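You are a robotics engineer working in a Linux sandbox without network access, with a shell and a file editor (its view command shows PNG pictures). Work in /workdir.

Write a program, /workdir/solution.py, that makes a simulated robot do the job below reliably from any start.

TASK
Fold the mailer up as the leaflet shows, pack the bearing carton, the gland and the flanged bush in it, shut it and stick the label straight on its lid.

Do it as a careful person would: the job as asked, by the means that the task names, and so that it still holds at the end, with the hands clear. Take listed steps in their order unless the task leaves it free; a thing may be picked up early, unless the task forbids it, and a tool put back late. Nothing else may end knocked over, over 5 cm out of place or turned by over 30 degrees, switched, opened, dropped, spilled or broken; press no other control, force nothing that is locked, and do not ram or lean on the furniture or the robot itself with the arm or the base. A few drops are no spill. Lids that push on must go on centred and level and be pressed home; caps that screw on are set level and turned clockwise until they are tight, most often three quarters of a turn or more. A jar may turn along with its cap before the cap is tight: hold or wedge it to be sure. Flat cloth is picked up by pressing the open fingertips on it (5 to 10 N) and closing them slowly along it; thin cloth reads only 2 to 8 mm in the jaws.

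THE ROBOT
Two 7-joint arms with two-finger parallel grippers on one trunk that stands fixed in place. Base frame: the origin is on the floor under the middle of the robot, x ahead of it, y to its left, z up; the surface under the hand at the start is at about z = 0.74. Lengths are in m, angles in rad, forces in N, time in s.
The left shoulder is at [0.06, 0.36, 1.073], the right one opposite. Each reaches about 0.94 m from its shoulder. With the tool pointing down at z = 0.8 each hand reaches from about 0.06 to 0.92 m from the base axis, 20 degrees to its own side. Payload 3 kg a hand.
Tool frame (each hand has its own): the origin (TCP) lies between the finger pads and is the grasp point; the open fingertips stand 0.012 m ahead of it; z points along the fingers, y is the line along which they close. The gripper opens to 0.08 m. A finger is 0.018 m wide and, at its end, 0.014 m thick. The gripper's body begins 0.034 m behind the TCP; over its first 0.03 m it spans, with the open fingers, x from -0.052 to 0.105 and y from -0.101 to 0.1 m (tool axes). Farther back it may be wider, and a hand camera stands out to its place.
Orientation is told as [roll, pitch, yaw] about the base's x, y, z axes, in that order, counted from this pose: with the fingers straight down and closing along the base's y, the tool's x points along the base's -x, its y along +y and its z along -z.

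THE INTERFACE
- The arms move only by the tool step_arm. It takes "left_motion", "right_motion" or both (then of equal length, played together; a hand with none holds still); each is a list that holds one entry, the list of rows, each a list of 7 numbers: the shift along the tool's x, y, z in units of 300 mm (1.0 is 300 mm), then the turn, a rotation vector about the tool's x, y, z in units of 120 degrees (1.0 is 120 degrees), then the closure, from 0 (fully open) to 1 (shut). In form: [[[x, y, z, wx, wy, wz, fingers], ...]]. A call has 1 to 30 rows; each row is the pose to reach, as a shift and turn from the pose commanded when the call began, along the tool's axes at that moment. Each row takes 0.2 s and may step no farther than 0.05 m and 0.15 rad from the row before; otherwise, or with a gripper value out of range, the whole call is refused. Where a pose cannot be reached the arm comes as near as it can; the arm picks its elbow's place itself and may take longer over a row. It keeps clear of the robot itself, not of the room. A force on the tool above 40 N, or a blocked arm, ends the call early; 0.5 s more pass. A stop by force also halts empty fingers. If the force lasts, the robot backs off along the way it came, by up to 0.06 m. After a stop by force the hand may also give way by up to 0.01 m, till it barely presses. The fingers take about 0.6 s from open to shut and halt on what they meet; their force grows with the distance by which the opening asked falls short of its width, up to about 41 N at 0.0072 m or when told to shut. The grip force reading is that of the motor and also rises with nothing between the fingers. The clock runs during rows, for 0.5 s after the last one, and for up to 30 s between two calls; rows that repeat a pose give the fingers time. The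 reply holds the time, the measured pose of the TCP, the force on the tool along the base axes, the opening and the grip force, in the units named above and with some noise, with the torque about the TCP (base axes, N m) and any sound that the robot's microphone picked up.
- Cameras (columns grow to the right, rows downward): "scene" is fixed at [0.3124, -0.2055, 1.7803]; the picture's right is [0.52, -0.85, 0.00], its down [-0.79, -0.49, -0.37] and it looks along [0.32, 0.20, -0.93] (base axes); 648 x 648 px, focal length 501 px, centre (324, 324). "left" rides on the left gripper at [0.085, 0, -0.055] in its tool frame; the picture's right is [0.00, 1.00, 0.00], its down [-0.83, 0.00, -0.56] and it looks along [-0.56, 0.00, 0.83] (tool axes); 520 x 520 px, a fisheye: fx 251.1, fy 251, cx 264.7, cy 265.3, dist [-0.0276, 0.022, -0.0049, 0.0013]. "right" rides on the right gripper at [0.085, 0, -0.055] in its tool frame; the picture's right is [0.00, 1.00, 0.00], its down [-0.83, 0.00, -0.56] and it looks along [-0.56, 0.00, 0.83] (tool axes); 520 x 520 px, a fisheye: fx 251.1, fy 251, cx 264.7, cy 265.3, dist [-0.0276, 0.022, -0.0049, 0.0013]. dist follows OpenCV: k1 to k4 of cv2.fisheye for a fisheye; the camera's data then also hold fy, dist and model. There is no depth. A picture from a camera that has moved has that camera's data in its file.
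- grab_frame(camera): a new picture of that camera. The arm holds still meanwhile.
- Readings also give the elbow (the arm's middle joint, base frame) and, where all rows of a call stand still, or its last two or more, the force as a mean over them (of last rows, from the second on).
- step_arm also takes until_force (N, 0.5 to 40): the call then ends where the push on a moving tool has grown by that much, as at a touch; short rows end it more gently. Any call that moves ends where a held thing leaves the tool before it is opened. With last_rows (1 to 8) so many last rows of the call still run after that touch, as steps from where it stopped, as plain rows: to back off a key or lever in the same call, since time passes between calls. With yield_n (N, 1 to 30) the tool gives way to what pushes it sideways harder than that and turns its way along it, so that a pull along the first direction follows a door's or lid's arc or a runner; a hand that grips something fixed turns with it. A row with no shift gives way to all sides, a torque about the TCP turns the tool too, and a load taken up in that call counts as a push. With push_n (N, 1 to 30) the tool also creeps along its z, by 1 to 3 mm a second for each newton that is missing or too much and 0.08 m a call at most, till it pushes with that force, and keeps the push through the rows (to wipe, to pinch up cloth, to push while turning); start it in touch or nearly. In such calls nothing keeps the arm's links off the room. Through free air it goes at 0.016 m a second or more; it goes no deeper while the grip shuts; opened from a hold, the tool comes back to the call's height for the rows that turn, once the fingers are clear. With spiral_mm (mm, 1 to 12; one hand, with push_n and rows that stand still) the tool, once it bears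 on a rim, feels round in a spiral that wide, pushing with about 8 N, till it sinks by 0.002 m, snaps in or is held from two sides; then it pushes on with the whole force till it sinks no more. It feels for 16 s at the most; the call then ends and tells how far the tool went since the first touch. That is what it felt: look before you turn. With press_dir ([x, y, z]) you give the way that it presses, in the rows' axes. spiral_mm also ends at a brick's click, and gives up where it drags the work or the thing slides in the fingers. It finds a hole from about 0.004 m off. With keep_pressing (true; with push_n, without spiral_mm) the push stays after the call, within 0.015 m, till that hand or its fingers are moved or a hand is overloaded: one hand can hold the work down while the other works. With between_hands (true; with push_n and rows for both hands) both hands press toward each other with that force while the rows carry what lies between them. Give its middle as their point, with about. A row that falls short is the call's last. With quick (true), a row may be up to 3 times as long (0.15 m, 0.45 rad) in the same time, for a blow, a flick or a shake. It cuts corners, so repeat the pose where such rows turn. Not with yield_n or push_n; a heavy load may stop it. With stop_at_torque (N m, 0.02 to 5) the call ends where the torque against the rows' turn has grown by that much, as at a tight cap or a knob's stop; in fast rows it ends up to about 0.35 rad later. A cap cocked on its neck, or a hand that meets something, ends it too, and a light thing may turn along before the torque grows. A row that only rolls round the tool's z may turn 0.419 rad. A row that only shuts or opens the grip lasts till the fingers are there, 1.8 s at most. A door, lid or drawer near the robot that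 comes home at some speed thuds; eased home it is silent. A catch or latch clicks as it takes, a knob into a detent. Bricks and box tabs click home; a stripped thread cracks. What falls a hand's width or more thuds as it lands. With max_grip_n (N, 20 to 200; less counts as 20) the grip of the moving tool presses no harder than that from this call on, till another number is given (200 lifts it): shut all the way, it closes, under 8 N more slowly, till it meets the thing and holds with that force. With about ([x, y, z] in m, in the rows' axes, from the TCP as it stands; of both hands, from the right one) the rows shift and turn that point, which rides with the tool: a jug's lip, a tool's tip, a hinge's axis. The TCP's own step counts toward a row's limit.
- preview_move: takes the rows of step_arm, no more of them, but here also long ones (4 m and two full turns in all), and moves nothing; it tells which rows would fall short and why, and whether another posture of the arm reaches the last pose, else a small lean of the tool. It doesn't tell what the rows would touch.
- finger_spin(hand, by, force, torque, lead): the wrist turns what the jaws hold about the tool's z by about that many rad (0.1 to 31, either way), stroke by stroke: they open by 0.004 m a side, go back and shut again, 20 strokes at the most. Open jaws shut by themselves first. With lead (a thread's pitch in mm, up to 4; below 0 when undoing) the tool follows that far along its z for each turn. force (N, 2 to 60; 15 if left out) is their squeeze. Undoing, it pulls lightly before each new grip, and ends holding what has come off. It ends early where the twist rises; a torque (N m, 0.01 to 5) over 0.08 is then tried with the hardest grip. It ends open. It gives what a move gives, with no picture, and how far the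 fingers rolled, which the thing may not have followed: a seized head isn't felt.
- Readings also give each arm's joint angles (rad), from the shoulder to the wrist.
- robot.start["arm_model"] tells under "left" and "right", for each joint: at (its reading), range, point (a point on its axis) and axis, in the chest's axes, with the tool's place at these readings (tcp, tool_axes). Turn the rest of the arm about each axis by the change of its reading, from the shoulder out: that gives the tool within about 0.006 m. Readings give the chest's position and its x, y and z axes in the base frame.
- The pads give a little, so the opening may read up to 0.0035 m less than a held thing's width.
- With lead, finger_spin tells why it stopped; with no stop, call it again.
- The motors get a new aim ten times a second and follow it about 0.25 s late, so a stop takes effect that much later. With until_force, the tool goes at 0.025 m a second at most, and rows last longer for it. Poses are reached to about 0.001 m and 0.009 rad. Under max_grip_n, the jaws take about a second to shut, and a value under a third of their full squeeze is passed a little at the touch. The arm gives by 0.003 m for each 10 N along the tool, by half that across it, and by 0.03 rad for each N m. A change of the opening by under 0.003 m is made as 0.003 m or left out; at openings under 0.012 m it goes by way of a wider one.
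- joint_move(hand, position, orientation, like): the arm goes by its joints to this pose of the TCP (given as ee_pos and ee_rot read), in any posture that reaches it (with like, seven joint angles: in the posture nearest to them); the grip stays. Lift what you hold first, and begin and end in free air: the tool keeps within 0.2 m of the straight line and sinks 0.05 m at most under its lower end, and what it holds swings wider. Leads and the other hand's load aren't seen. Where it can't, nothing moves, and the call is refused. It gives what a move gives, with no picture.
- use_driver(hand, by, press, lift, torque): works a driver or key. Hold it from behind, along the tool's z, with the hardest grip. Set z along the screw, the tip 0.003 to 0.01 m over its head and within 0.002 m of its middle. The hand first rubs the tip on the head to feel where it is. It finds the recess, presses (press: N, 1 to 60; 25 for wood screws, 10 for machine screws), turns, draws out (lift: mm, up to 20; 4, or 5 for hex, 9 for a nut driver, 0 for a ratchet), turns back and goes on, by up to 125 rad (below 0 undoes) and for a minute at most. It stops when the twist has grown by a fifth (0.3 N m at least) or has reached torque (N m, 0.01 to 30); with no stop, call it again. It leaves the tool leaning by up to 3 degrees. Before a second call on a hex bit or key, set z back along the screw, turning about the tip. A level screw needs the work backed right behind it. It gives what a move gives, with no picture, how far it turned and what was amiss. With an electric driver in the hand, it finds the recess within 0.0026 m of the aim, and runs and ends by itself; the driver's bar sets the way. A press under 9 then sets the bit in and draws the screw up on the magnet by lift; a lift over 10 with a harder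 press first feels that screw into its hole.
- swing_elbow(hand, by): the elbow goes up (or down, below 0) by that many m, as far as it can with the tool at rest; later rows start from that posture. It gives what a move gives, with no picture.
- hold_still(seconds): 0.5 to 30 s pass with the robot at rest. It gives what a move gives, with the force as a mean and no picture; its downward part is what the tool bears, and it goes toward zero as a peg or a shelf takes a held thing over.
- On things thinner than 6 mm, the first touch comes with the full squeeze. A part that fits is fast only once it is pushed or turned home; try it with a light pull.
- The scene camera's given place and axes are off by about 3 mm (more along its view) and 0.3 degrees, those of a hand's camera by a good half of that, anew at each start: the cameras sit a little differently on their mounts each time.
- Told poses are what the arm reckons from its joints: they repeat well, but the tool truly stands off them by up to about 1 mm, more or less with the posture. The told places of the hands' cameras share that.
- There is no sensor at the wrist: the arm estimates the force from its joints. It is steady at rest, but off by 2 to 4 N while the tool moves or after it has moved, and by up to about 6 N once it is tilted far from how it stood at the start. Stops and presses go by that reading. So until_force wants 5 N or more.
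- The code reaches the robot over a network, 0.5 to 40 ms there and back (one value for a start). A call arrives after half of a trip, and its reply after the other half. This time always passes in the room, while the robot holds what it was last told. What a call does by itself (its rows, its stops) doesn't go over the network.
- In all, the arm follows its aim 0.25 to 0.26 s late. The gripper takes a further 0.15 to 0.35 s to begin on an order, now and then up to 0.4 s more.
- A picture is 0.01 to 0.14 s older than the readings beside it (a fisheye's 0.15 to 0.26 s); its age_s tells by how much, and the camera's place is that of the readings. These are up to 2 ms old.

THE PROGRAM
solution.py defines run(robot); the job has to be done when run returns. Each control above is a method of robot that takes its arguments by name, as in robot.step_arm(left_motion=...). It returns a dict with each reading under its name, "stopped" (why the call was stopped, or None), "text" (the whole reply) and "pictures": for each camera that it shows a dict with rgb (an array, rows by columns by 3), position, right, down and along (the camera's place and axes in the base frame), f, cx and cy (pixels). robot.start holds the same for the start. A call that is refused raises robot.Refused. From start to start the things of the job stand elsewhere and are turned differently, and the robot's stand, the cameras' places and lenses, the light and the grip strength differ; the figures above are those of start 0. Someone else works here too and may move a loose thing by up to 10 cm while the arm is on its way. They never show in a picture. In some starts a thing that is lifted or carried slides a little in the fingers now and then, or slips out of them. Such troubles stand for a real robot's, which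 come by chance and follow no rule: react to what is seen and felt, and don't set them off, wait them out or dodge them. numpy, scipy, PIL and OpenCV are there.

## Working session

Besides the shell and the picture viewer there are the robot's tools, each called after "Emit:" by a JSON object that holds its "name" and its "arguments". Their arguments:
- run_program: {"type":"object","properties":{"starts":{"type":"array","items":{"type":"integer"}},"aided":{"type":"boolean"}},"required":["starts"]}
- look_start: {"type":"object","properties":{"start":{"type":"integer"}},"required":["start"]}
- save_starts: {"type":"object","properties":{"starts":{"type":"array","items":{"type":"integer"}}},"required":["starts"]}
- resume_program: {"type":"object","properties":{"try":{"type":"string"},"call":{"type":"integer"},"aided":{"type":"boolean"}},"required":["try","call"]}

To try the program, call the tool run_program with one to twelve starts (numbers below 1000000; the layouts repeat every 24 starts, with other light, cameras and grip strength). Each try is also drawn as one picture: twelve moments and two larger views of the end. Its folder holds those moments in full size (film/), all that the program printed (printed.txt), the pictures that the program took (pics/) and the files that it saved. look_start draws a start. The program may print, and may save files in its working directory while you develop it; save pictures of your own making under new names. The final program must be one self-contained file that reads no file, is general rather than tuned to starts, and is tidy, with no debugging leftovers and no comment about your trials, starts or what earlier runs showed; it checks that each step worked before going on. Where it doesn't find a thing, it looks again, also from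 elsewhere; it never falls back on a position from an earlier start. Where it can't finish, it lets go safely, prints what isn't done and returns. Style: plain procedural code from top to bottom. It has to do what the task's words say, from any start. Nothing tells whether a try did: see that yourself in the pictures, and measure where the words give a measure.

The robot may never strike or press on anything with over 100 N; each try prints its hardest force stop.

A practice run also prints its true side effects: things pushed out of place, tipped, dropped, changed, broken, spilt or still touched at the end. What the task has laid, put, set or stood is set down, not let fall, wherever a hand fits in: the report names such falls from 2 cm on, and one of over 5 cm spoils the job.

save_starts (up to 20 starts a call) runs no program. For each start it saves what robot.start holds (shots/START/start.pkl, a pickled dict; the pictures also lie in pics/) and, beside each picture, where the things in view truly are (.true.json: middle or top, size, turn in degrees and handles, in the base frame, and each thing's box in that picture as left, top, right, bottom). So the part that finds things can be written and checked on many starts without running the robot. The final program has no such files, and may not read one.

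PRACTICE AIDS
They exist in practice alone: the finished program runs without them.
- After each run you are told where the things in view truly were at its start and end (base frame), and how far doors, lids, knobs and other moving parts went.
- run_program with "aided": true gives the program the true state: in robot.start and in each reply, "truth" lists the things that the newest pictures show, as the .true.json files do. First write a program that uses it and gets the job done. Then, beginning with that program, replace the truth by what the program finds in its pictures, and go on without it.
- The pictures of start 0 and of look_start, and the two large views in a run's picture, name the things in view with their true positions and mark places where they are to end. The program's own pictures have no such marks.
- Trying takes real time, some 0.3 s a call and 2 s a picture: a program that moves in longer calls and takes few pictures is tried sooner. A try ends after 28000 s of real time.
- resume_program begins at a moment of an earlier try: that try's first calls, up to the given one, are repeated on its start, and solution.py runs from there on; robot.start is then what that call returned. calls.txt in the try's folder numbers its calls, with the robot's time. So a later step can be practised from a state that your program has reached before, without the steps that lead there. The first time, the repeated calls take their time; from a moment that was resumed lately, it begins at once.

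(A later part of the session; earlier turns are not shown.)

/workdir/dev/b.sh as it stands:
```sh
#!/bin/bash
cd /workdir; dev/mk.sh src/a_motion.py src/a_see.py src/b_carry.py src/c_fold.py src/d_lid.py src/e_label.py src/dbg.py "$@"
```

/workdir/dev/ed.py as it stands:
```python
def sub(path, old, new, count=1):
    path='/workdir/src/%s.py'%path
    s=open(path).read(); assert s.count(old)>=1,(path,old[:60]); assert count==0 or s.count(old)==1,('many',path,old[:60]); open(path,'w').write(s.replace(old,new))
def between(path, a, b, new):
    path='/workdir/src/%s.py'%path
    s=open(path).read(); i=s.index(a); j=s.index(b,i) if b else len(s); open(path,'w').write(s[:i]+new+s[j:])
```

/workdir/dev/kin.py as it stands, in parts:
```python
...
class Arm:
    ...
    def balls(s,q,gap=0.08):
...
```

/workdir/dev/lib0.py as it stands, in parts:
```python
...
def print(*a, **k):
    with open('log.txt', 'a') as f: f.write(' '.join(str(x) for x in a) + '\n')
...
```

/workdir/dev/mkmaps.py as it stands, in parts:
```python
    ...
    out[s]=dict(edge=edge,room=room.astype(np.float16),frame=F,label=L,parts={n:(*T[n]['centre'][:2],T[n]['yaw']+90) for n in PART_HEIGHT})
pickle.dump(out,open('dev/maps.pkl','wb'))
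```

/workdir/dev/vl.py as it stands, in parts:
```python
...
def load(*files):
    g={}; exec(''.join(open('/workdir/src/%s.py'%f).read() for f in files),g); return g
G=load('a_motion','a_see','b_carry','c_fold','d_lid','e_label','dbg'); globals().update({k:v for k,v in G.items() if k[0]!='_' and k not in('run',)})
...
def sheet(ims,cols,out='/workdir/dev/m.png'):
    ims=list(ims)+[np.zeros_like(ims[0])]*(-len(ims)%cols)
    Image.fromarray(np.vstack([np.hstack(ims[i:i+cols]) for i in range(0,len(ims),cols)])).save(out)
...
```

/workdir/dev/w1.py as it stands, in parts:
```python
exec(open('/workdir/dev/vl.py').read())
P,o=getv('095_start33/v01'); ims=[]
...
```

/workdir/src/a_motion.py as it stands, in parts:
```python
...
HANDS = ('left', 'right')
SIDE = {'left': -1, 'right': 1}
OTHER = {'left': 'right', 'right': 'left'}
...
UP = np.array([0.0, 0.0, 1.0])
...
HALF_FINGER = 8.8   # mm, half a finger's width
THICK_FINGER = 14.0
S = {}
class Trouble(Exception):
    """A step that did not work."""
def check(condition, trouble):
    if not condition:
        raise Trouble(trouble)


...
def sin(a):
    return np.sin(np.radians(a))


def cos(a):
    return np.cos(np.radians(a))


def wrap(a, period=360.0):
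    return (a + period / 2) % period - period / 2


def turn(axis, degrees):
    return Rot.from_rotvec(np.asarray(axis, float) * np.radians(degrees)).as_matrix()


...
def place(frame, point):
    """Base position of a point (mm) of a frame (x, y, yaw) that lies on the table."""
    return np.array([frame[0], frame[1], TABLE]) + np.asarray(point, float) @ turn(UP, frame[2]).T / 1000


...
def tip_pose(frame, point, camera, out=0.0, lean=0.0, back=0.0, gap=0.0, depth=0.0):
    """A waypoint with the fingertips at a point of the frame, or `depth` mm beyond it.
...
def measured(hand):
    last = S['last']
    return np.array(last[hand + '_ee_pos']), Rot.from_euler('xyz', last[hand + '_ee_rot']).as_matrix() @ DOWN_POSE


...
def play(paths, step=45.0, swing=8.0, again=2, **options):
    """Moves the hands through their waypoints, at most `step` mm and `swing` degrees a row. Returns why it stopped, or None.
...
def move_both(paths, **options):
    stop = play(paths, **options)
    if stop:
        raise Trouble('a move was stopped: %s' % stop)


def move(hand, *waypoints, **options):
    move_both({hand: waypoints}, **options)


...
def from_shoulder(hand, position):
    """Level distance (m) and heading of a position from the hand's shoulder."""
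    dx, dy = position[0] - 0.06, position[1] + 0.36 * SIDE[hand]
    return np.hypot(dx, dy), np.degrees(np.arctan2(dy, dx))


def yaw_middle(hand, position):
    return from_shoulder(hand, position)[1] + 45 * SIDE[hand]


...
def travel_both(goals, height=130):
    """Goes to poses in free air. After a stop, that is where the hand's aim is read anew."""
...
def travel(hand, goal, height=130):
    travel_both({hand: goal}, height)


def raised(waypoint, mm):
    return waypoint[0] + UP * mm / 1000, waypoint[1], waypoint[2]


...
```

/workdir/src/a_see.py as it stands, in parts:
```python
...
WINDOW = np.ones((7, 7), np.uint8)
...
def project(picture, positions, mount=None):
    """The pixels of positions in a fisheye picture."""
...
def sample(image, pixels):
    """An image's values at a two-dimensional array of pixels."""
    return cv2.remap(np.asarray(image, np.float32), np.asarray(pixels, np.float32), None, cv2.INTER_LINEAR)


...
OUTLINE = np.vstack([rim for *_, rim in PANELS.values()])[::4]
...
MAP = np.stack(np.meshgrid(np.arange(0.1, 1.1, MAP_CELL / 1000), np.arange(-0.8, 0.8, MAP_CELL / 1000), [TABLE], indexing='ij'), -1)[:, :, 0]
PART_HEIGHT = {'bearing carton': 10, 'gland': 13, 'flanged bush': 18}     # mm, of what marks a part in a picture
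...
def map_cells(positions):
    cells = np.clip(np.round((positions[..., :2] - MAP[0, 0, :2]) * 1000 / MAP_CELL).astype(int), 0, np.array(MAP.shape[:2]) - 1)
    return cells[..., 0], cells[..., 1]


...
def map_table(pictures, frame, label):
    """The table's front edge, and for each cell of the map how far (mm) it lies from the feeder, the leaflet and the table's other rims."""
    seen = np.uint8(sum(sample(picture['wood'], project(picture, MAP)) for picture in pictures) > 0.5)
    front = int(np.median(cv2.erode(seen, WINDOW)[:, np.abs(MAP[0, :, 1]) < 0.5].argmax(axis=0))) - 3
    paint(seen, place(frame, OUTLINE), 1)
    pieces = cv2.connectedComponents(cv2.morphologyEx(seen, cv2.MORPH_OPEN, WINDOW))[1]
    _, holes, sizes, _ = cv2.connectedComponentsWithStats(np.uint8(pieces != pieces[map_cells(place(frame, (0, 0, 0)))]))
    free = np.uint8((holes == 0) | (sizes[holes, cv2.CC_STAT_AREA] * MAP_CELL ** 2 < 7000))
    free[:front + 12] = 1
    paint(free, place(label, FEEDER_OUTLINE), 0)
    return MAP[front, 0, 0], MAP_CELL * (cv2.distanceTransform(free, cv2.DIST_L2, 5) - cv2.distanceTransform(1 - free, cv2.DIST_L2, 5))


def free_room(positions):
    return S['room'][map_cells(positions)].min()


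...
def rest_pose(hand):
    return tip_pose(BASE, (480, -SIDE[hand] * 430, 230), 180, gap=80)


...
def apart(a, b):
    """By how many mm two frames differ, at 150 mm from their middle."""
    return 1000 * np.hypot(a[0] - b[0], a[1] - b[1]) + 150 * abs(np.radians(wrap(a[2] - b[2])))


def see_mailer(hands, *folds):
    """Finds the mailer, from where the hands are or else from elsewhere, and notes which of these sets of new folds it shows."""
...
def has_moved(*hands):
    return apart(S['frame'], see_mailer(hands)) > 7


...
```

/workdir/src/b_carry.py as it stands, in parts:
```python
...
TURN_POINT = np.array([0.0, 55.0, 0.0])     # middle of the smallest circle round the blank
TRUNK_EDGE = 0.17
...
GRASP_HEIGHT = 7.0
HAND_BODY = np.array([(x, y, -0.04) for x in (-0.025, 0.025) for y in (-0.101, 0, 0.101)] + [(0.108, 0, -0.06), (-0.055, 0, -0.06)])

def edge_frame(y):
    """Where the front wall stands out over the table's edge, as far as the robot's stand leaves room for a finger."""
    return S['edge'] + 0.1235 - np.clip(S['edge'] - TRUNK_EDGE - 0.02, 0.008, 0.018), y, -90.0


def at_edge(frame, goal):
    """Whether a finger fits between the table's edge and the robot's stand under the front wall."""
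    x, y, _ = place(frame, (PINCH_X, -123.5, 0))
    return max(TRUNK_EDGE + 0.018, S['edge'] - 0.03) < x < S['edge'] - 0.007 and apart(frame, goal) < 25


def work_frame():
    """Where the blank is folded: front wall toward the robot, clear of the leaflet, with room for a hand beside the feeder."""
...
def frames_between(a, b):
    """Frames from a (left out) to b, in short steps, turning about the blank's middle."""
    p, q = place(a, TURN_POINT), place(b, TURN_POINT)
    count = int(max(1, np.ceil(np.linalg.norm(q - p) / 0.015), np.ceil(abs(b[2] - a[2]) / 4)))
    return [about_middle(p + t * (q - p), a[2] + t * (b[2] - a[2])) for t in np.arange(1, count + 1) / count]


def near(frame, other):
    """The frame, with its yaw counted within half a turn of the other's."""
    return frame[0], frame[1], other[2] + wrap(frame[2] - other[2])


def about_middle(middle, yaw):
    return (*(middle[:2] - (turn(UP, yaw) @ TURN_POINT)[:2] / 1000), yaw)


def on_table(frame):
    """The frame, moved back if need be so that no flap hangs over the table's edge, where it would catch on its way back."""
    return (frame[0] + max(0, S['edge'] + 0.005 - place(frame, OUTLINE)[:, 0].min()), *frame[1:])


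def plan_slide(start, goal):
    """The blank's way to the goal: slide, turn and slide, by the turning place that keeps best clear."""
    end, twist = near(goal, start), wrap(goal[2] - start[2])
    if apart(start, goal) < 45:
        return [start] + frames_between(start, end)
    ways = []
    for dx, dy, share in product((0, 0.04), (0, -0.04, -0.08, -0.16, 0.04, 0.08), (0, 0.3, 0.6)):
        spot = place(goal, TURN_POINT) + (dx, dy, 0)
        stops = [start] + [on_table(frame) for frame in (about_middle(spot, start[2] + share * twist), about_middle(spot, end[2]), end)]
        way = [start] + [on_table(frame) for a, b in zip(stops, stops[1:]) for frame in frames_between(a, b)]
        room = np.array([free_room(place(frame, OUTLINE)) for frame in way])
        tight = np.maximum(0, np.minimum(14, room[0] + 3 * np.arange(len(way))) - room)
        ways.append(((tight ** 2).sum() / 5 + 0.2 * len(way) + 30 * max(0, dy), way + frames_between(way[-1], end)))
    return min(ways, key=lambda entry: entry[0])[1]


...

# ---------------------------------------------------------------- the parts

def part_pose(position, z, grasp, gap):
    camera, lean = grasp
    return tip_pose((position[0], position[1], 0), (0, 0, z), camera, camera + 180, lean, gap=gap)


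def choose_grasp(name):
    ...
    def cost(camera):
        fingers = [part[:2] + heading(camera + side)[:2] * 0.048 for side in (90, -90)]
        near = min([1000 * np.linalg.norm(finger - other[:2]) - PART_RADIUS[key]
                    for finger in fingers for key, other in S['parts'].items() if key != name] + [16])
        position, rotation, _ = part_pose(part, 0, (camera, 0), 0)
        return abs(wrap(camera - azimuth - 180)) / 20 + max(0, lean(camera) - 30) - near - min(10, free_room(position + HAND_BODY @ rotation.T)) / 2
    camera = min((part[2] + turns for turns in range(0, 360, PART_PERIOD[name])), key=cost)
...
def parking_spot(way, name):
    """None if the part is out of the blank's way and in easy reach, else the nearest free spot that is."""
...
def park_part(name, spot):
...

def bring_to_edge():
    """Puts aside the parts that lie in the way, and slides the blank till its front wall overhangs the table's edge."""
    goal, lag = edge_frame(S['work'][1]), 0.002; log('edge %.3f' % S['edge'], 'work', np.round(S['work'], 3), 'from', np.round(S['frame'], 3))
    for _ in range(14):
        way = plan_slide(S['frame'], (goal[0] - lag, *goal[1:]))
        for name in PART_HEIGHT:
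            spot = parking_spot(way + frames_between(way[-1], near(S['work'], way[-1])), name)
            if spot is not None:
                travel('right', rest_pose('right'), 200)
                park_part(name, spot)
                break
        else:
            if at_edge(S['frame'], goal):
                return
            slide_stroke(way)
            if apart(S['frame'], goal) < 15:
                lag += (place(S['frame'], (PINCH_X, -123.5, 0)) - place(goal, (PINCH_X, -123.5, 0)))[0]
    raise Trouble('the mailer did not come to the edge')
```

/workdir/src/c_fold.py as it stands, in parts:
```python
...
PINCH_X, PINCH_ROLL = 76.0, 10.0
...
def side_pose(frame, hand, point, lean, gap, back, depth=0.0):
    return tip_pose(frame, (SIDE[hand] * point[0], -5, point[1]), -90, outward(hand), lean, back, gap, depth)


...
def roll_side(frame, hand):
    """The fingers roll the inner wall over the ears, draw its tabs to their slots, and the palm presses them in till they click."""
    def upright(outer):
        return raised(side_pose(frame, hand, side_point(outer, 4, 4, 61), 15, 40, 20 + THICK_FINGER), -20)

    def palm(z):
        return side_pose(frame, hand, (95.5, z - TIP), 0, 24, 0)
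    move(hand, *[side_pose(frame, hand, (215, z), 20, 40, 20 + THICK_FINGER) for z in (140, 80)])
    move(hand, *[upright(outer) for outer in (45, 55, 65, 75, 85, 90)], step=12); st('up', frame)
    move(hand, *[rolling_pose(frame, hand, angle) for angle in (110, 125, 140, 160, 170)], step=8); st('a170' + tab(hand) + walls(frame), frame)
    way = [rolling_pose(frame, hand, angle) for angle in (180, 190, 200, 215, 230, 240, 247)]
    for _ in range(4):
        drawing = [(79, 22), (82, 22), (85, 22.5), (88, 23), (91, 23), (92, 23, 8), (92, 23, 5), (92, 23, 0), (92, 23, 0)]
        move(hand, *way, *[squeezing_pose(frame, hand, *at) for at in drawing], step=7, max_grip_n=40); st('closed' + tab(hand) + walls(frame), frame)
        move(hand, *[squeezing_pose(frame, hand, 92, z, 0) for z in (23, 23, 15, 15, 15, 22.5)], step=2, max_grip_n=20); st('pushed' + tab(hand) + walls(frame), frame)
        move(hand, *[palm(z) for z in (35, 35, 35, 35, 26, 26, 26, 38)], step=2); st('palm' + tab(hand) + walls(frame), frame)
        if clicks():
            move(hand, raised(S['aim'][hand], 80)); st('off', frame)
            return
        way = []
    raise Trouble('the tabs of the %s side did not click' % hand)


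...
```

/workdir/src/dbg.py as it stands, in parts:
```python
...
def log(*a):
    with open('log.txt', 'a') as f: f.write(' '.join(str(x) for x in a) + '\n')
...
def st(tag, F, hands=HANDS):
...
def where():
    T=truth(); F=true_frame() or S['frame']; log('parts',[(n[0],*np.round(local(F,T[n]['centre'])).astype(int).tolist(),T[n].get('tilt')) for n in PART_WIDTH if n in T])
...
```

```bash
cd /workdir && python3 - <<'E'
import sys; sys.path.insert(0,'dev')
from ed import *
between('b_carry','def plan_slide(start, goal):','# ---------------------------------------------------------------- the parts','''def corner_point(side, corner, camera, play_mm):
    """The shut fingertips in an inside corner of the blank: beside the front ear or the back ear, or in the notch beside the lid."""
    wide, deep = (HALF_FINGER, THICK_FINGER) if camera % 180 == 0 else (THICK_FINGER, HALF_FINGER)
    x, y = {'front': (150.2 + wide + play_mm, -59 - deep - play_mm), 'back': (150.2 + wide + play_mm, 59 + deep + play_mm),
            'notch': (93.5 + 2 * deep + wide + 2 * play_mm, 120 + deep + play_mm)}[corner]
    return np.array([side * x, y, 0])


def corner_pose(frame, hand, corner, play_mm=1.0, z=0.0):
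    """A hand in a corner, leaning toward its shoulder where it would not reach that far upright."""
    point = corner_point(*corner, play_mm)
    reach, azimuth = from_shoulder(hand, place(frame, point))
    out, lean = azimuth + 180 - frame[2], np.clip((reach - UPRIGHT_REACH) / 0.0031, 0, 14)
    low_edge = sin(lean) * (HALF_FINGER * abs(cos(out - corner[2])) + THICK_FINGER * abs(sin(out - corner[2])))
    return tip_pose(frame, point + UP * (z + 0.8 * low_edge), corner[2], out, lean)


def strokes_of(way):
    """Cuts a way into strokes (frames, the hands' opposite corners), each as long as one hold allows, and tells how awkward they are."""
    hands = np.array([[corner_point(*corner, 4), *(corner_point(*corner, 4) + HAND_BODY @ turn(UP, corner[2]).T)] for corner in CORNERS])
    points = np.array([place(frame, hands) for frame in way])
    tips, roomy = points[:, :, 0].T, S['room'][map_cells(points)].min(axis=2).T > 8
    yaws = np.array([[frame[2] + camera + 180 for frame in way] for *_, camera in CORNERS])
    strain = {}
    for hand in HANDS:
        reach, twist = from_shoulder(hand, tips)[0], np.abs(wrap(yaws - yaw_middle(hand, tips)))
        strain[hand] = np.where(roomy & (twist < 145) & (0.325 < reach) & (reach < UPRIGHT_REACH + 0.036),
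                                np.abs(wrap(yaws)) / 900 + 60 * np.maximum(0, reach - UPRIGHT_REACH), np.inf)
    left, right = np.array(OPPOSITE_CORNERS).T
    strains = np.where(tips[1, left] - tips[1, right] > 0.04, strain['left'][left] + strain['right'][right], np.inf)
    strokes, cost, at = [], 0.0, 0
    while at < len(way) - 1:
        totals = np.cumsum(strains[:, at:], axis=1)
        count = np.isfinite(totals).sum(axis=1).max()
        if count < 2:
            return strokes, np.inf
        best = totals[:, count - 1].argmin()
        strokes.append((way[at:at + count], {'left': CORNERS[left[best]], 'right': CORNERS[right[best]]}))
        cost, at = cost + 6 + totals[best, count - 1], at + count - 1
    return strokes, cost


def plan_slide(start, goal):
    """The strokes that slide, turn and slide the blank to the goal, by the turning place that keeps best clear and in reach."""
    twist = wrap(goal[2] - start[2])
    ways = [[start] + frames_between(start, near(goal, start))] if apart(start, goal) < 45 else []
    twists = [] if ways else [twist, twist - np.copysign(360, twist)][:1 + (abs(twist) > 110)]
    for twist, dx, dy, share in product(twists, (0, 0.04), (0, -0.04, -0.08, -0.16, 0.04, 0.08), (0, 0.3, 0.6)):
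        spot, end = place(goal, TURN_POINT) + (dx, dy, 0), (*goal[:2], start[2] + twist)
        stops = [start] + [on_table(frame) for frame in (about_middle(spot, start[2] + share * twist), about_middle(spot, end[2]), end)]
        way = [start] + [on_table(frame) for a, b in zip(stops, stops[1:]) for frame in frames_between(a, b)]
        ways.append(way + frames_between(way[-1], end))
    plans = []
    for way in ways:
        room = np.array([free_room(place(frame, OUTLINE)) for frame in way])
        tight = np.maximum(0, np.minimum(14, room[0] + 3 * np.arange(len(way))) - room)
        strokes, cost = strokes_of(way)
        plans.append((cost + (tight ** 2).sum() / 5 + 30 * max(0, max(frame[1] for frame in way) - goal[1]), strokes))
    cost, strokes = min(plans, key=lambda plan: plan[0]); log('plan %.1f' % cost, [len(frames) for frames, _ in strokes])
    check(np.isfinite(cost), 'the hands have no room to slide the mailer')
    return strokes


def slide_stroke(way, hold):
    """Takes the blank along a way, caged by the hands' fingertips, unless it has moved or a fingertip comes down on it."""
    def poses(frames, play_mm, z=SLIDE_HEIGHT):
        return {hand: [corner_pose(frame, hand, hold[hand], play_mm, z) for frame in frames] for hand in HANDS}
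    travel_both({hand: corner_pose(way[0], hand, hold[hand], 9, 110) for hand in HANDS}); log('hold', hold, len(way))
    if has_moved(*HANDS):
        return
    travel_both({hand: corner_pose(way[0], hand, hold[hand], 9, 10) for hand in HANDS}, 120)
    if not play(poses(way[:1], 9, 0), 3) and all(measured(hand)[0][2] - S['aim'][hand][0][2] < 0.0017 for hand in HANDS):
        st('down', way[0]); stop = play(poses(way[:1], 7), 3) or play(poses(way[:1], 1), 3) or play(poses(way[1:], 1), 16, 4.5); st('slid', way[-1])
        S['frame'] = min(way, key=lambda frame: sum(np.linalg.norm(corner_pose(frame, hand, hold[hand])[0] - measured(hand)[0]) for hand in HANDS))
        if not stop:
            play(poses(way[-1:], 5), 3)
    move_both({hand: [raised(S['aim'][hand], 130)] for hand in HANDS})
    see_mailer(HANDS)


''')
sub('b_carry',"HAND_BODY = np.array([(x, y, -0.04) for x in (-0.025, 0.025) for y in (-0.101, 0, 0.101)] + [(0.108, 0, -0.06), (-0.055, 0, -0.06)])",
"""HAND_BODY = np.array([(x, y, 0) for x in (-25, 25) for y in (-101, 0, 101)] + [(108, 0, 0), (-55, 0, 0)])   # the camera is toward +x
UPRIGHT_REACH = 0.782
SLIDE_HEIGHT = 1.4
CORNERS = list(product((1, -1), ('front', 'back', 'notch'), (0, 90, 180, 270)))     # the side, the corner and the camera's heading
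OPPOSITE_CORNERS = [(i, j) for (i, a), (j, b) in product(enumerate(CORNERS), repeat=2)
                    if a[0] != b[0] and {a[1], b[1]} in ({'front', 'back'}, {'notch'})]""")
sub('b_carry',"""        position, rotation, _ = part_pose(part, 0, (camera, 0), 0)
        return abs(wrap(camera - azimuth - 180)) / 20 + max(0, lean(camera) - 30) - near - min(10, free_room(position + HAND_BODY @ rotation.T)) / 2""",
"""        return abs(wrap(camera - azimuth - 180)) / 20 + max(0, lean(camera) - 30) - near - min(10, free_room(place((*part[:2], camera), HAND_BODY))) / 2""")
between('b_carry','def bring_to_edge():',None,'''def clear_the_way(strokes):
    """Puts aside the parts that lie in the blank's way."""
    way = [frame for frames, _ in strokes for frame in frames]
    way += frames_between(way[-1], near(S['work'], way[-1]))
    for _ in range(9):
        spots = [(name, spot) for name in PART_HEIGHT for spot in [parking_spot(way, name)] if spot is not None]
        if not spots:
            return
        travel('right', rest_pose('right'), 200)
        park_part(*spots[0])
    raise Trouble('the parts could not be put aside')


def bring_to_edge():
    """Slides the blank till its front wall overhangs the table's edge."""
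    goal, lag = edge_frame(S['work'][1]), 0.002; log('edge %.3f' % S['edge'], 'work', np.round(S['work'], 3), 'from', np.round(S['frame'], 3))
    for _ in range(10):
        strokes = plan_slide(S['frame'], (goal[0] - lag, *goal[1:]))
        clear_the_way(strokes)
        for way, hold in strokes:
            if at_edge(S['frame'], goal) or apart(S['frame'], way[0]) > 20:
                break
            slide_stroke([near(S['frame'], way[0])] + way[1:], hold)
        if at_edge(S['frame'], goal):
            return
        if apart(S['frame'], goal) < 15:
            lag += (place(S['frame'], (PINCH_X, -123.5, 0)) - place(goal, (PINCH_X, -123.5, 0)))[0]
    raise Trouble('the mailer did not come to the edge')
''')
sub('a_see',"""    front = int(np.median(cv2.erode(seen, WINDOW)[:, np.abs(MAP[0, :, 1]) < 0.5].argmax(axis=0))) - 3
""","""    bright = np.uint8(sum(sample(picture['wood'] & (picture['light'] > 0.6), project(picture, MAP)) for picture in pictures) > 0.5)
    front = int(np.median(cv2.erode(bright, WINDOW)[:, np.abs(MAP[0, :, 1]) < 0.5].argmax(axis=0))) - 3
""")
sub('b_carry',"S['edge'] + 0.1235 - np.clip(S['edge'] - TRUNK_EDGE - 0.02, 0.008, 0.018)","S['edge'] + 0.1235 - np.clip(S['edge'] - TRUNK_EDGE - 0.02, 0.008, 0.018)")
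E
cat > dev/v8.py <<'E'
exec(open('/workdir/dev/vl.py').read())
G['log']=lambda *a: txt.append(' '.join(map(str,a)))
M=pickle.load(open('dev/maps.pkl','rb')); ims=[]
for s,m in M.items():
    S.update(m); S['room']=S['room'].astype(np.float32); S['parts']=dict(m['parts']); F=S['frame']; t0=time.time()
    W=work_frame(); goal=edge_frame(W[1]); txt=[]; low=99; n=0; p0=free_room(place(F,OUTLINE)); far=0
    im=np.zeros((*MAP.shape[:2],3),np.uint8); im[S['room']>0]=(150,120,80); im[MAP[...,0]<S['edge']]=90
    try: strokes=plan_slide(F,goal)
    except Trouble: print(s,'STUCK'); strokes=[]; continue
    way=[f for fr,_ in strokes for f in fr]; full=way+frames_between(way[-1],near(W,way[-1]))
    for nme in PART_HEIGHT:
        cv2.circle(im,tuple(int(v) for v in map_cells(np.array(S['parts'][nme]))[::-1]),10,(255,0,0),4)
        try: sp=parking_spot(full,nme)
        except Trouble: txt.append('NOSPOT'); continue
        if sp is not None: S['parts'][nme]=(*sp,0); n+=1
    for fr,h in strokes:
        for f in fr: im[map_cells(place(f,OUTLINE))]=(60,60,255); low=min(low,free_room(place(f,OUTLINE))); far=max([far]+[from_shoulder(k,corner_pose(f,k,h[k])[0])[0] for k in HANDS])
    for nme in PART_HEIGHT: cv2.circle(im,tuple(int(v) for v in map_cells(np.array(S['parts'][nme]))[::-1]),10,(0,255,0),4)
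    print(s,'edge %.2f turn %4.0f work %.3f %.2f room0 %.0f low %.0f workroom %.0f parks %d far %.3f %.1fs'%(S['edge'],way[-1][2]-F[2],W[0],W[1],p0,low,free_room(place(W,OUTLINE)),n,far,time.time()-t0),*txt)
    ims.append(cv2.putText(cv2.resize(im[::-1,::-1][:,40:-80],None,fx=.38,fy=.38,interpolation=cv2.INTER_AREA),str(s),(2,16),0,.6,(255,255,0),2))
sheet(ims,6)
E
python3 dev/v8.py
```

```text
0 edge 0.35 turn   25 work 0.480 0.09 room0 36 low 36 workroom 104 parks 2 far 0.564 0.3s plan 6.2 [16]
1 edge 0.30 turn  -82 work 0.480 0.09 room0 2 low 2 workroom 52 parks 3 far 0.674 0.5s plan 9.2 [32]
2 edge 0.35 turn   16 work 0.480 0.09 room0 2 low 2 workroom 50 parks 3 far 0.564 0.3s plan 6.1 [11]
3 edge 0.30 turn  -12 work 0.470 0.09 room0 62 low 40 workroom 18 parks 3 far 0.475 0.3s plan 6.1 [13]
4 edge 0.25 turn    1 work 0.465 0.09 room0 7 low 7 workroom 20 parks 3 far 0.541 0.3s plan 6.0 [18]
5 edge 0.40 turn  172 work 0.520 0.10 room0 3 low 3 workroom 70 parks 2 far 0.808 0.7s plan 25.5 [21, 22, 12]
6 STUCK
7 edge 0.30 turn   65 work 0.480 0.09 room0 80 low 32 workroom 27 parks 3 far 0.625 0.4s plan 13.5 [15, 17]
8 edge 0.25 turn   -6 work 0.470 0.09 room0 104 low 92 workroom 18 parks 3 far 0.552 0.4s plan 6.0 [17]
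9 edge 0.20 turn  -14 work 0.385 0.09 room0 27 low 27 workroom 20 parks 2 far 0.513 0.4s plan 6.1 [14]
10 edge 0.40 turn  201 work 0.515 0.16 room0 41 low 27 workroom 95 parks 3 far 0.799 1.1s plan 21.1 [27, 30]
11 edge 0.40 turn   68 work 0.515 0.09 room0 68 low 48 workroom 105 parks 1 far 0.715 0.3s plan 8.4 [24]
12 edge 0.40 turn  152 work 0.515 0.09 room0 10 low 6 workroom 34 parks 3 far 0.813 0.9s plan 124.5 [10, 19, 15, 19]
13 edge 0.30 turn  167 work 0.480 0.09 room0 18 low 18 workroom 67 parks 3 far 0.764 1.1s plan 16.7 [25, 28]
14 edge 0.25 turn   28 work 0.450 0.09 room0 100 low 70 workroom 16 parks 3 far 0.627 0.4s plan 6.3 [22]
15 edge 0.40 turn   30 work 0.515 0.09 room0 2 low 2 workroom 82 parks 3 far 0.671 0.3s plan 6.5 [26]
16 edge 0.35 turn   76 work 0.480 0.09 room0 39 low 38 workroom 82 parks 3 far 0.707 0.4s plan 8.6 [26]
17 edge 0.30 turn -155 work 0.480 0.11 room0 92 low 50 workroom 56 parks 3 far 0.714 0.8s plan 15.4 [26, 22]
18 edge 0.40 turn   30 work 0.515 0.09 room0 10 low 10 workroom 48 parks 2 far 0.741 0.3s plan 6.3 [22]
19 edge 0.30 turn   30 work 0.480 0.09 room0 65 low 58 workroom 32 parks 3 far 0.733 0.3s plan 8.3 [23]
20 edge 0.30 turn   -7 work 0.480 0.11 room0 68 low 60 workroom 25 parks 3 far 0.455 0.3s plan 6.0 [9]
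21 edge 0.35 turn  135 work 0.480 0.09 room0 108 low 28 workroom 82 parks 3 far 0.768 0.8s plan 16.0 [17, 33]
22 STUCK
23 edge 0.25 turn  -22 work 0.480 0.10 room0 46 low 46 workroom 21 parks 3 far 0.572 0.3s plan 6.3 [24]
```

```bash
cd /workdir && cat > dev/v10.py <<'E'
exec(open('/workdir/dev/vl.py').read())
M=pickle.load(open('dev/maps.pkl','rb'))
so=G['strokes_of']
def spy(way):
    r=so(way); n=sum(len(f)-1 for f,_ in r[0]); out.append((n/len(way),n,len(way),tuple(np.round(way[n],3)))); return r
G['strokes_of']=spy; G['log']=print
for s in (6,22):
    m=M[s]; S.update(m); S['room']=S['room'].astype(np.float32); F=S['frame']; out=[]
    W=work_frame(); goal=edge_frame(W[1]); print(s,W,goal)
    try: plan_slide(F,goal)
    except Trouble: pass
    for o in sorted(out)[::-1][:40:4]: print(o)
E
python3 dev/v10.py | sed 's/np.float64//g'
```

```text
6 ((0.5150000000000001), (0.11999999999999998), -90.0) ((0.5055000000000001), (0.11999999999999998), -90.0)
plan inf []
(0.0, 0, 39, ((0.609), (-0.037), (-22.867)))
(0.0, 0, 34, ((0.609), (-0.037), (-22.867)))
(0.0, 0, 32, ((0.609), (-0.037), (-22.867)))
(0.0, 0, 30, ((0.609), (-0.037), (-22.867)))
(0.0, 0, 29, ((0.609), (-0.037), (-22.867)))
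(0.0, 0, 28, ((0.609), (-0.037), (-22.867)))
(0.0, 0, 27, ((0.609), (-0.037), (-22.867)))
(0.0, 0, 24, ((0.609), (-0.037), (-22.867)))
(0.0, 0, 24, ((0.609), (-0.037), (-22.867)))
22 ((0.5650000000000002), (0.09), -90.0) ((0.5555), (0.09), -90.0)
plan inf [14]
(0.6329113924050633, 50, 79, ((0.688), (0.075), (0.963)))
(0.6081081081081081, 45, 74, ((0.692), (0.036), (8.873)))
(0.5735294117647058, 39, 68, ((0.688), (0.075), (0.328)))
(0.5606060606060606, 37, 66, ((0.692), (0.036), (8.183)))
(0.5522388059701493, 37, 67, ((0.692), (0.036), (8.183)))
(0.5466666666666666, 41, 75, ((0.692), (-0.044), (8.873)))
(0.5294117647058824, 36, 68, ((0.693), (-0.006), (10.412)))
(0.5125, 41, 80, ((0.692), (-0.124), (8.873)))
(0.4868421052631579, 37, 76, ((0.692), (-0.124), (8.183)))
(0.3125, 15, 48, ((0.693), (0.183), (163.124)))
```

View /workdir/dev/m.png

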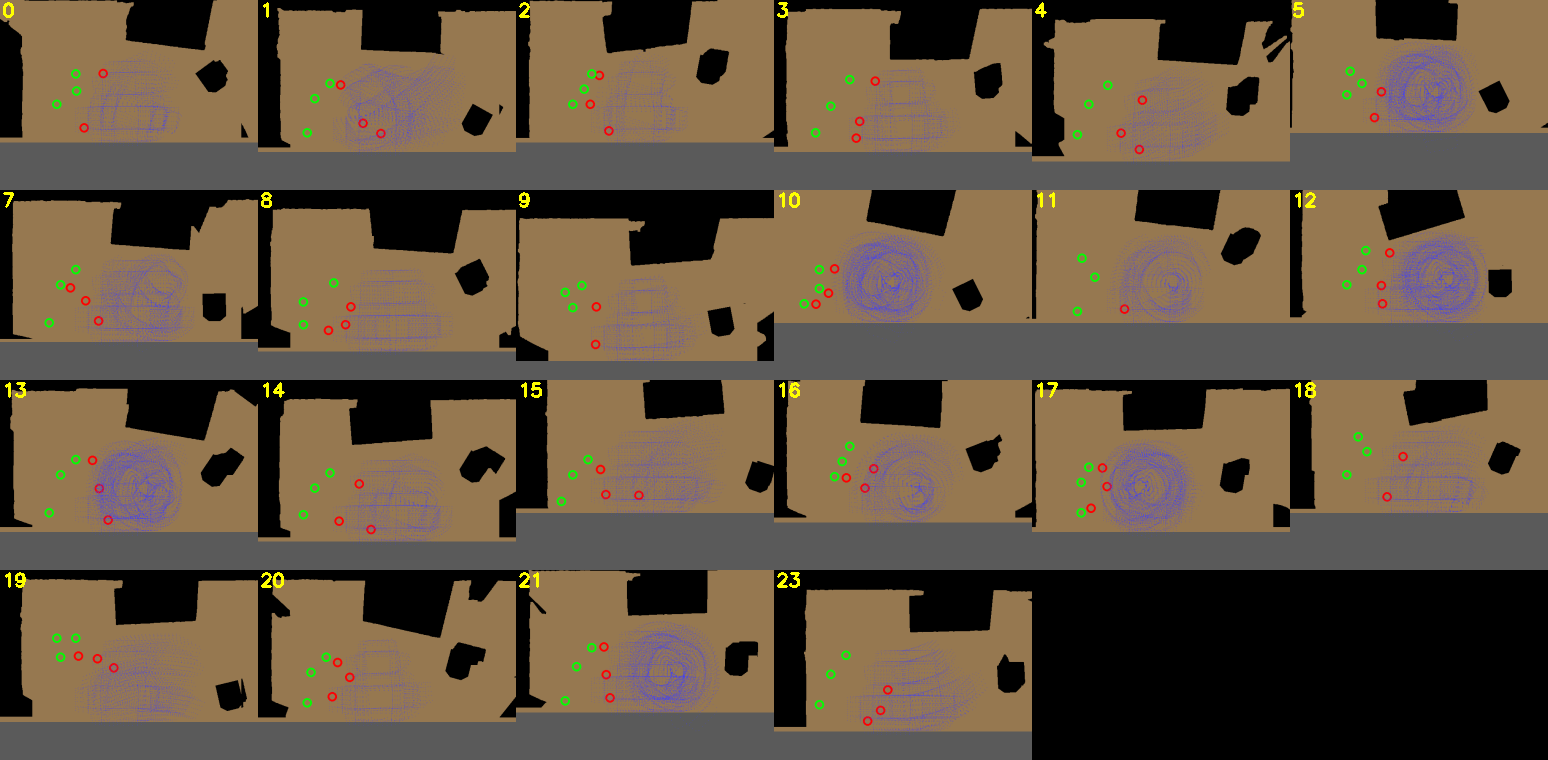

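```bash
cd /workdir && cat > dev/v10.py <<'E'
exec(open('/workdir/dev/vl.py').read())
M=pickle.load(open('dev/maps.pkl','rb')); ims=[]
def why(F):
    for side in (1,-1):
        for c in ('front','back','notch'):
            p=place(F,corner_point(side,c,0,4)); r=[]
            for cam in (0,90,180,270):
                q=corner_point(side,c,cam,4); r.append('%d(%d,%d)'%(free_room(place(F,q+HAND_BODY@turn(UP,cam).T)),*[abs(wrap(F[2]+cam+180-yaw_middle(h,p))) for h in HANDS]))
            print('  ',side,c,np.round(p[:2],3),[round(float(from_shoulder(h,p)[0]),3) for h in HANDS],*r)
for s,F in ((6,None),(22,(0.693,0.183,165))):
    m=M[s]; S.update(m); S['room']=S['room'].astype(np.float32); F=F or S['frame']; print(s); why(F)
    im=np.zeros((*MAP.shape[:2],3),np.uint8); im[S['room']>0]=(150,120,80); im[MAP[...,0]<S['edge']]=90; im[map_cells(place(F,OUTLINE))]=(60,60,255); ims.append(im[::-1,::-1])
sheet(ims,2)
E
python3 dev/v10.py | sed 's/np.float64//g'
```

```text
6
   1 front [ 0.729 -0.171] [0.855, 0.695] -31(119,96) 7(29,173) -31(60,83) -23(150,6)
   1 back [ 0.789 -0.029] [0.827, 0.801] 46(129,87) 35(39,177) 60(50,92) 35(140,2)
   1 notch [0.79  0.036] [0.799, 0.831] 30(133,83) 31(43,173) 50(46,96) 31(136,6)
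   -1 front [ 0.429 -0.045] [0.548, 0.485] 216(110,71) 214(20,161) 248(69,108) 214(159,18)
   -1 back [0.489 0.097] [0.503, 0.627] 307(126,65) 295(36,155) 312(53,114) 295(143,24)
   -1 notch [0.535 0.144] [0.522, 0.693] 270(133,65) 262(43,155) 285(46,114) 262(136,24)
22
   1 front [0.555 0.3  ] [0.499, 0.825] 181(36,113) 205(126,23) 181(143,66) 196(53,156)
   1 back [0.516 0.151] [0.501, 0.684] 309(54,108) 346(144,18) 309(125,71) 305(35,161)
   1 notch [0.524 0.085] [0.539, 0.643] 330(60,103) 343(150,13) 330(119,76) 349(29,166)
   -1 front [0.87  0.215] [0.823, 0.994] 53(40,95) 20(130,5) 38(139,84) 20(49,174)
   -1 back [0.831 0.066] [0.825, 0.881] 113(50,88) 114(140,1) 113(129,91) 114(39,178)
   -1 notch [0.791 0.014] [0.809, 0.821] 176(55,87) 183(145,2) 176(124,92) 183(34,177)
```

View /workdir/dev/m.png

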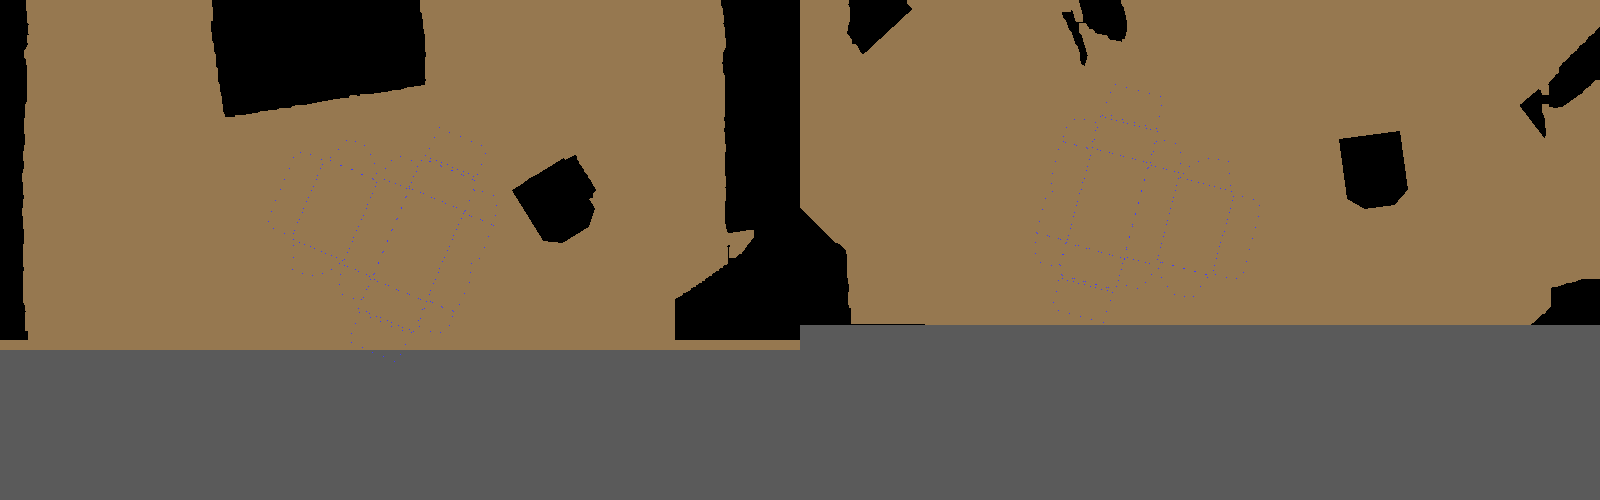

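```bash
cd /workdir && python3 - <<'E'
import sys; sys.path.insert(0,'dev')
from ed import *
sub('b_carry','''    out, lean = azimuth + 180 - frame[2], np.clip((reach - UPRIGHT_REACH) / 0.0031, 0, 14)
    low_edge = sin(lean) * (HALF_FINGER * abs(cos(out - corner[2])) + THICK_FINGER * abs(sin(out - corner[2])))
    return tip_pose(frame, point + UP * (z + 0.8 * low_edge), corner[2], out, lean)''','''    askew = wrap(azimuth - frame[2], 90)
    out, lean = azimuth + 180 - frame[2] - askew, np.clip((reach - UPRIGHT_REACH) / 0.0031 / cos(askew), 0, 23)
    low_edge = sin(lean) * (HALF_FINGER * abs(cos(out - corner[2])) + THICK_FINGER * abs(sin(out - corner[2])))
    return tip_pose(frame, point + UP * (z + low_edge), corner[2], out, lean)''')
between('b_carry','    strain = {}\n','    strokes, cost, at =','''    picks = dict(zip(HANDS, np.array(OPPOSITE_CORNERS).T))
    strains, elbow_room = 0, 0
    for hand, own in picks.items():
        reach, azimuth = from_shoulder(hand, tips)
        possible = roomy & (np.abs(wrap(yaws - yaw_middle(hand, tips))) < 145) & (reach > 0.325) & (reach < UPRIGHT_REACH + 0.05)
        strains += np.where(possible, np.abs(wrap(yaws)) / 900 + 60 * np.maximum(0, reach - UPRIGHT_REACH), np.inf)[own]
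        other = picks[OTHER[hand]]
        elbow_room = np.maximum(elbow_room, reach[other] * sin(azimuth[other] - azimuth[own]) * SIDE[hand])
    strains += np.where(elbow_room > 0.13, 30 * np.maximum(0, 0.2 - elbow_room), np.inf)
''')
sub('b_carry',"{'left': CORNERS[left[best]], 'right': CORNERS[right[best]]}","{hand: CORNERS[own[best]] for hand, own in picks.items()}")
E
cat >> dev/v8.py <<'E'
E
python3 - <<'E'
s=open('/workdir/dev/v8.py').read()
s=s.replace("M=pickle","import kin\ndef gapof(f,h,z):\n    B=[]\n    for k in HANDS:\n        p,R,_=corner_pose(f,k,h[k],4,z); m,q=kin.best(k,p,R)\n        if q is None: return -999\n        B.append(kin.ARM[k].balls(q)[9:])\n    return 1000*(np.linalg.norm(B[0][:,None,:3]-B[1][None,:,:3],axis=2)-B[0][:,None,3]-B[1][None,:,3]).min()\nM=pickle",1)
s=s.replace("    for fr,h in strokes:\n","    txt.append('gap %.0f'%min(gapof(f,h,z) for fr,h in strokes for f in (fr[0],fr[-1]) for z in (0,130)))\n    for fr,h in strokes:\n")
open('/workdir/dev/v8.py','w').write(s)
E
cd /workdir; PYTHONPATH=dev python3 dev/v8.py
```

```text
Traceback (most recent call last):
  File "/workdir/dev/v8.py", line 1, in <module>
    exec(open('/workdir/dev/vl.py').read())
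    ~~~~^^^^^^^^^^^^^^^^^^^^^^^^^^^^^^^^^^^
  File "<string>", line 1, in <module>
ModuleNotFoundError: No module named 'cv2'
```

```bash
cd /workdir; python3 dev/v8.py
```

```text
0 edge 0.35 turn   25 work 0.480 0.09 room0 36 low 36 workroom 104 parks 2 far 0.564 0.3s plan 6.2 [16] gap 160
1 edge 0.30 turn  -82 work 0.480 0.09 room0 2 low 2 workroom 52 parks 3 far 0.674 0.5s plan 9.2 [32] gap 98
2 edge 0.35 turn   16 work 0.480 0.09 room0 2 low 2 workroom 50 parks 3 far 0.564 0.3s plan 6.1 [11] gap 155
3 edge 0.30 turn  -12 work 0.470 0.09 room0 62 low 40 workroom 18 parks 3 far 0.475 0.4s plan 6.1 [13] gap 166
4 edge 0.25 turn    1 work 0.465 0.09 room0 7 low 7 workroom 20 parks 3 far 0.541 0.4s plan 6.0 [18] gap 162
5 edge 0.40 turn  172 work 0.520 0.10 room0 3 low 3 workroom 70 parks 2 far 0.817 1.1s plan 27.8 [22, 21, 12] gap 105
6 edge 0.40 turn  -67 work 0.515 0.12 room0 40 low 18 workroom 81 parks 2 far 0.813 0.4s plan 20.0 [27] gap 36
7 edge 0.30 turn   65 work 0.480 0.09 room0 80 low 32 workroom 27 parks 3 far 0.625 0.6s plan 13.5 [15, 17] gap 78
8 edge 0.25 turn   -6 work 0.470 0.09 room0 104 low 92 workroom 18 parks 3 far 0.552 0.6s plan 6.0 [17] gap 80
9 edge 0.20 turn  -14 work 0.385 0.09 room0 27 low 27 workroom 20 parks 2 far 0.513 0.4s plan 6.1 [14] gap 86
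10 edge 0.40 turn  201 work 0.515 0.16 room0 41 low 16 workroom 95 parks 2 far 0.785 0.9s plan 24.7 [29, 33] gap -12
11 edge 0.40 turn   68 work 0.515 0.09 room0 68 low 48 workroom 105 parks 1 far 0.715 0.3s plan 8.4 [24] gap 192
12 edge 0.40 turn  152 work 0.515 0.09 room0 10 low 6 workroom 34 parks 3 far 0.820 1.3s plan 140.4 [12, 20, 12, 19] gap 5
13 edge 0.30 turn  167 work 0.480 0.09 room0 18 low 18 workroom 67 parks 3 far 0.773 1.2s plan 19.4 [32, 29] gap 48
14 edge 0.25 turn   28 work 0.450 0.09 room0 100 low 70 workroom 16 parks 3 far 0.627 0.5s plan 6.3 [22] gap 83
15 edge 0.40 turn   30 work 0.515 0.09 room0 2 low 2 workroom 82 parks 3 far 0.671 0.4s plan 6.5 [26] gap 175
16 edge 0.35 turn   76 work 0.480 0.09 room0 39 low 38 workroom 82 parks 3 far 0.707 0.5s plan 8.6 [26] gap 202
17 edge 0.30 turn -155 work 0.480 0.11 room0 92 low 51 workroom 56 parks 3 far 0.736 1.1s plan 18.8 [28, 21] gap 64
18 edge 0.40 turn   30 work 0.515 0.09 room0 10 low 10 workroom 48 parks 2 far 0.741 0.4s plan 6.3 [22] gap 193
19 edge 0.30 turn   30 work 0.480 0.09 room0 65 low 58 workroom 32 parks 3 far 0.733 0.4s plan 8.3 [23] gap 108
20 edge 0.30 turn   -7 work 0.480 0.11 room0 68 low 60 workroom 25 parks 3 far 0.455 0.3s plan 6.0 [9] gap 182
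21 edge 0.35 turn  135 work 0.480 0.09 room0 108 low 28 workroom 82 parks 3 far 0.776 1.1s plan 18.2 [20, 30] gap 27
22 edge 0.45 turn  119 work 0.565 0.09 room0 73 low 54 workroom 129 parks 3 far 0.822 0.9s plan 37.0 [15, 29] gap -22
23 edge 0.25 turn  -22 work 0.480 0.10 room0 46 low 46 workroom 21 parks 3 far 0.572 0.4s plan 6.3 [24] gap 62
```

```bash
cd /workdir && python3 - <<'E'
import sys; sys.path.insert(0,'dev')
from ed import *
sub('c_fold',"""    move(hand, *[side_pose(frame, hand, (215, z), 20, 40, 20 + THICK_FINGER) for z in (140, 80)])
""","""    move(hand, *[side_pose(frame, hand, (218, z), 20, 40, 20 + THICK_FINGER) for z in (140, 140, 140, 140, 140, 80)], step=30)
""")
E
sed -n 55,112p src/b_carry.py; cat > src/t1.py <<'E'
STOP_AT=4
E
dev/b.sh src/t1.py
```

```text
def on_table(frame):
    """The frame, moved back if need be so that no flap hangs over the table's edge, where it would catch on its way back."""
    return (frame[0] + max(0, S['edge'] + 0.005 - place(frame, OUTLINE)[:, 0].min()), *frame[1:])


def corner_point(side, corner, camera, play_mm):
    """The shut fingertips in an inside corner of the blank: beside the front ear or the back ear, or in the notch beside the lid."""
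    wide, deep = (HALF_FINGER, THICK_FINGER) if camera % 180 == 0 else (THICK_FINGER, HALF_FINGER)
    x, y = {'front': (150.2 + wide + play_mm, -59 - deep - play_mm), 'back': (150.2 + wide + play_mm, 59 + deep + play_mm),
            'notch': (93.5 + 2 * deep + wide + 2 * play_mm, 120 + deep + play_mm)}[corner]
    return np.array([side * x, y, 0])


def corner_pose(frame, hand, corner, play_mm=1.0, z=0.0):
    """A hand in a corner, leaning toward its shoulder where it would not reach that far upright."""
    point = corner_point(*corner, play_mm)
    reach, azimuth = from_shoulder(hand, place(frame, point))
    askew = wrap(azimuth - frame[2], 90)
    out, lean = azimuth + 180 - frame[2] - askew, np.clip((reach - UPRIGHT_REACH) / 0.0031 / cos(askew), 0, 23)
    low_edge = sin(lean) * (HALF_FINGER * abs(cos(out - corner[2])) + THICK_FINGER * abs(sin(out - corner[2])))
    return tip_pose(frame, point + UP * (z + low_edge), corner[2], out, lean)


def strokes_of(way):
    """Cuts a way into strokes (frames, the hands' opposite corners), each as long as one hold allows, and tells how awkward they are."""
    hands = np.array([[corner_point(*corner, 4), *(corner_point(*corner, 4) + HAND_BODY @ turn(UP, corner[2]).T)] for corner in CORNERS])
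    points = np.array([place(frame, hands) for frame in way])
    tips, roomy = points[:, :, 0].T, S['room'][map_cells(points)].min(axis=2).T > 8
    yaws = np.array([[frame[2] + camera + 180 for frame in way] for *_, camera in CORNERS])
    picks = dict(zip(HANDS, np.array(OPPOSITE_CORNERS).T))
    strains, elbow_room = 0, 0
    for hand, own in picks.items():
        reach, azimuth = from_shoulder(hand, tips)
        possible = roomy & (np.abs(wrap(yaws - yaw_middle(hand, tips))) < 145) & (reach > 0.325) & (reach < UPRIGHT_REACH + 0.05)
        strains += np.where(possible, np.abs(wrap(yaws)) / 900 + 60 * np.maximum(0, reach - UPRIGHT_REACH), np.inf)[own]
        other = picks[OTHER[hand]]
        elbow_room = np.maximum(elbow_room, reach[other] * sin(azimuth[other] - azimuth[own]) * SIDE[hand])
    strains += np.where(elbow_room > 0.13, 30 * np.maximum(0, 0.2 - elbow_room), np.inf)
    strokes, cost, at = [], 0.0, 0
    while at < len(way) - 1:
        totals = np.cumsum(strains[:, at:], axis=1)
        count = np.isfinite(totals).sum(axis=1).max()
        if count < 2:
            return strokes, np.inf
        best = totals[:, count - 1].argmin()
        strokes.append((way[at:at + count], {hand: CORNERS[own[best]] for hand, own in picks.items()}))
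        cost, at = cost + 6 + totals[best, count - 1], at + count - 1
    return strokes, cost


def plan_slide(start, goal):
    """The strokes that slide, turn and slide the blank to the goal, by the turning place that keeps best clear and in reach."""
    twist = wrap(goal[2] - start[2])
    ways = [[start] + frames_between(start, near(goal, start))] if apart(start, goal) < 45 else []
    twists = [] if ways else [twist, twist - np.copysign(360, twist)][:1 + (abs(twist) > 110)]
    for twist, dx, dy, share in product(twists, (0, 0.04), (0, -0.04, -0.08, -0.16, 0.04, 0.08), (0, 0.3, 0.6)):
        spot, end = place(goal, TURN_POINT) + (dx, dy, 0), (*goal[:2], start[2] + twist)
```

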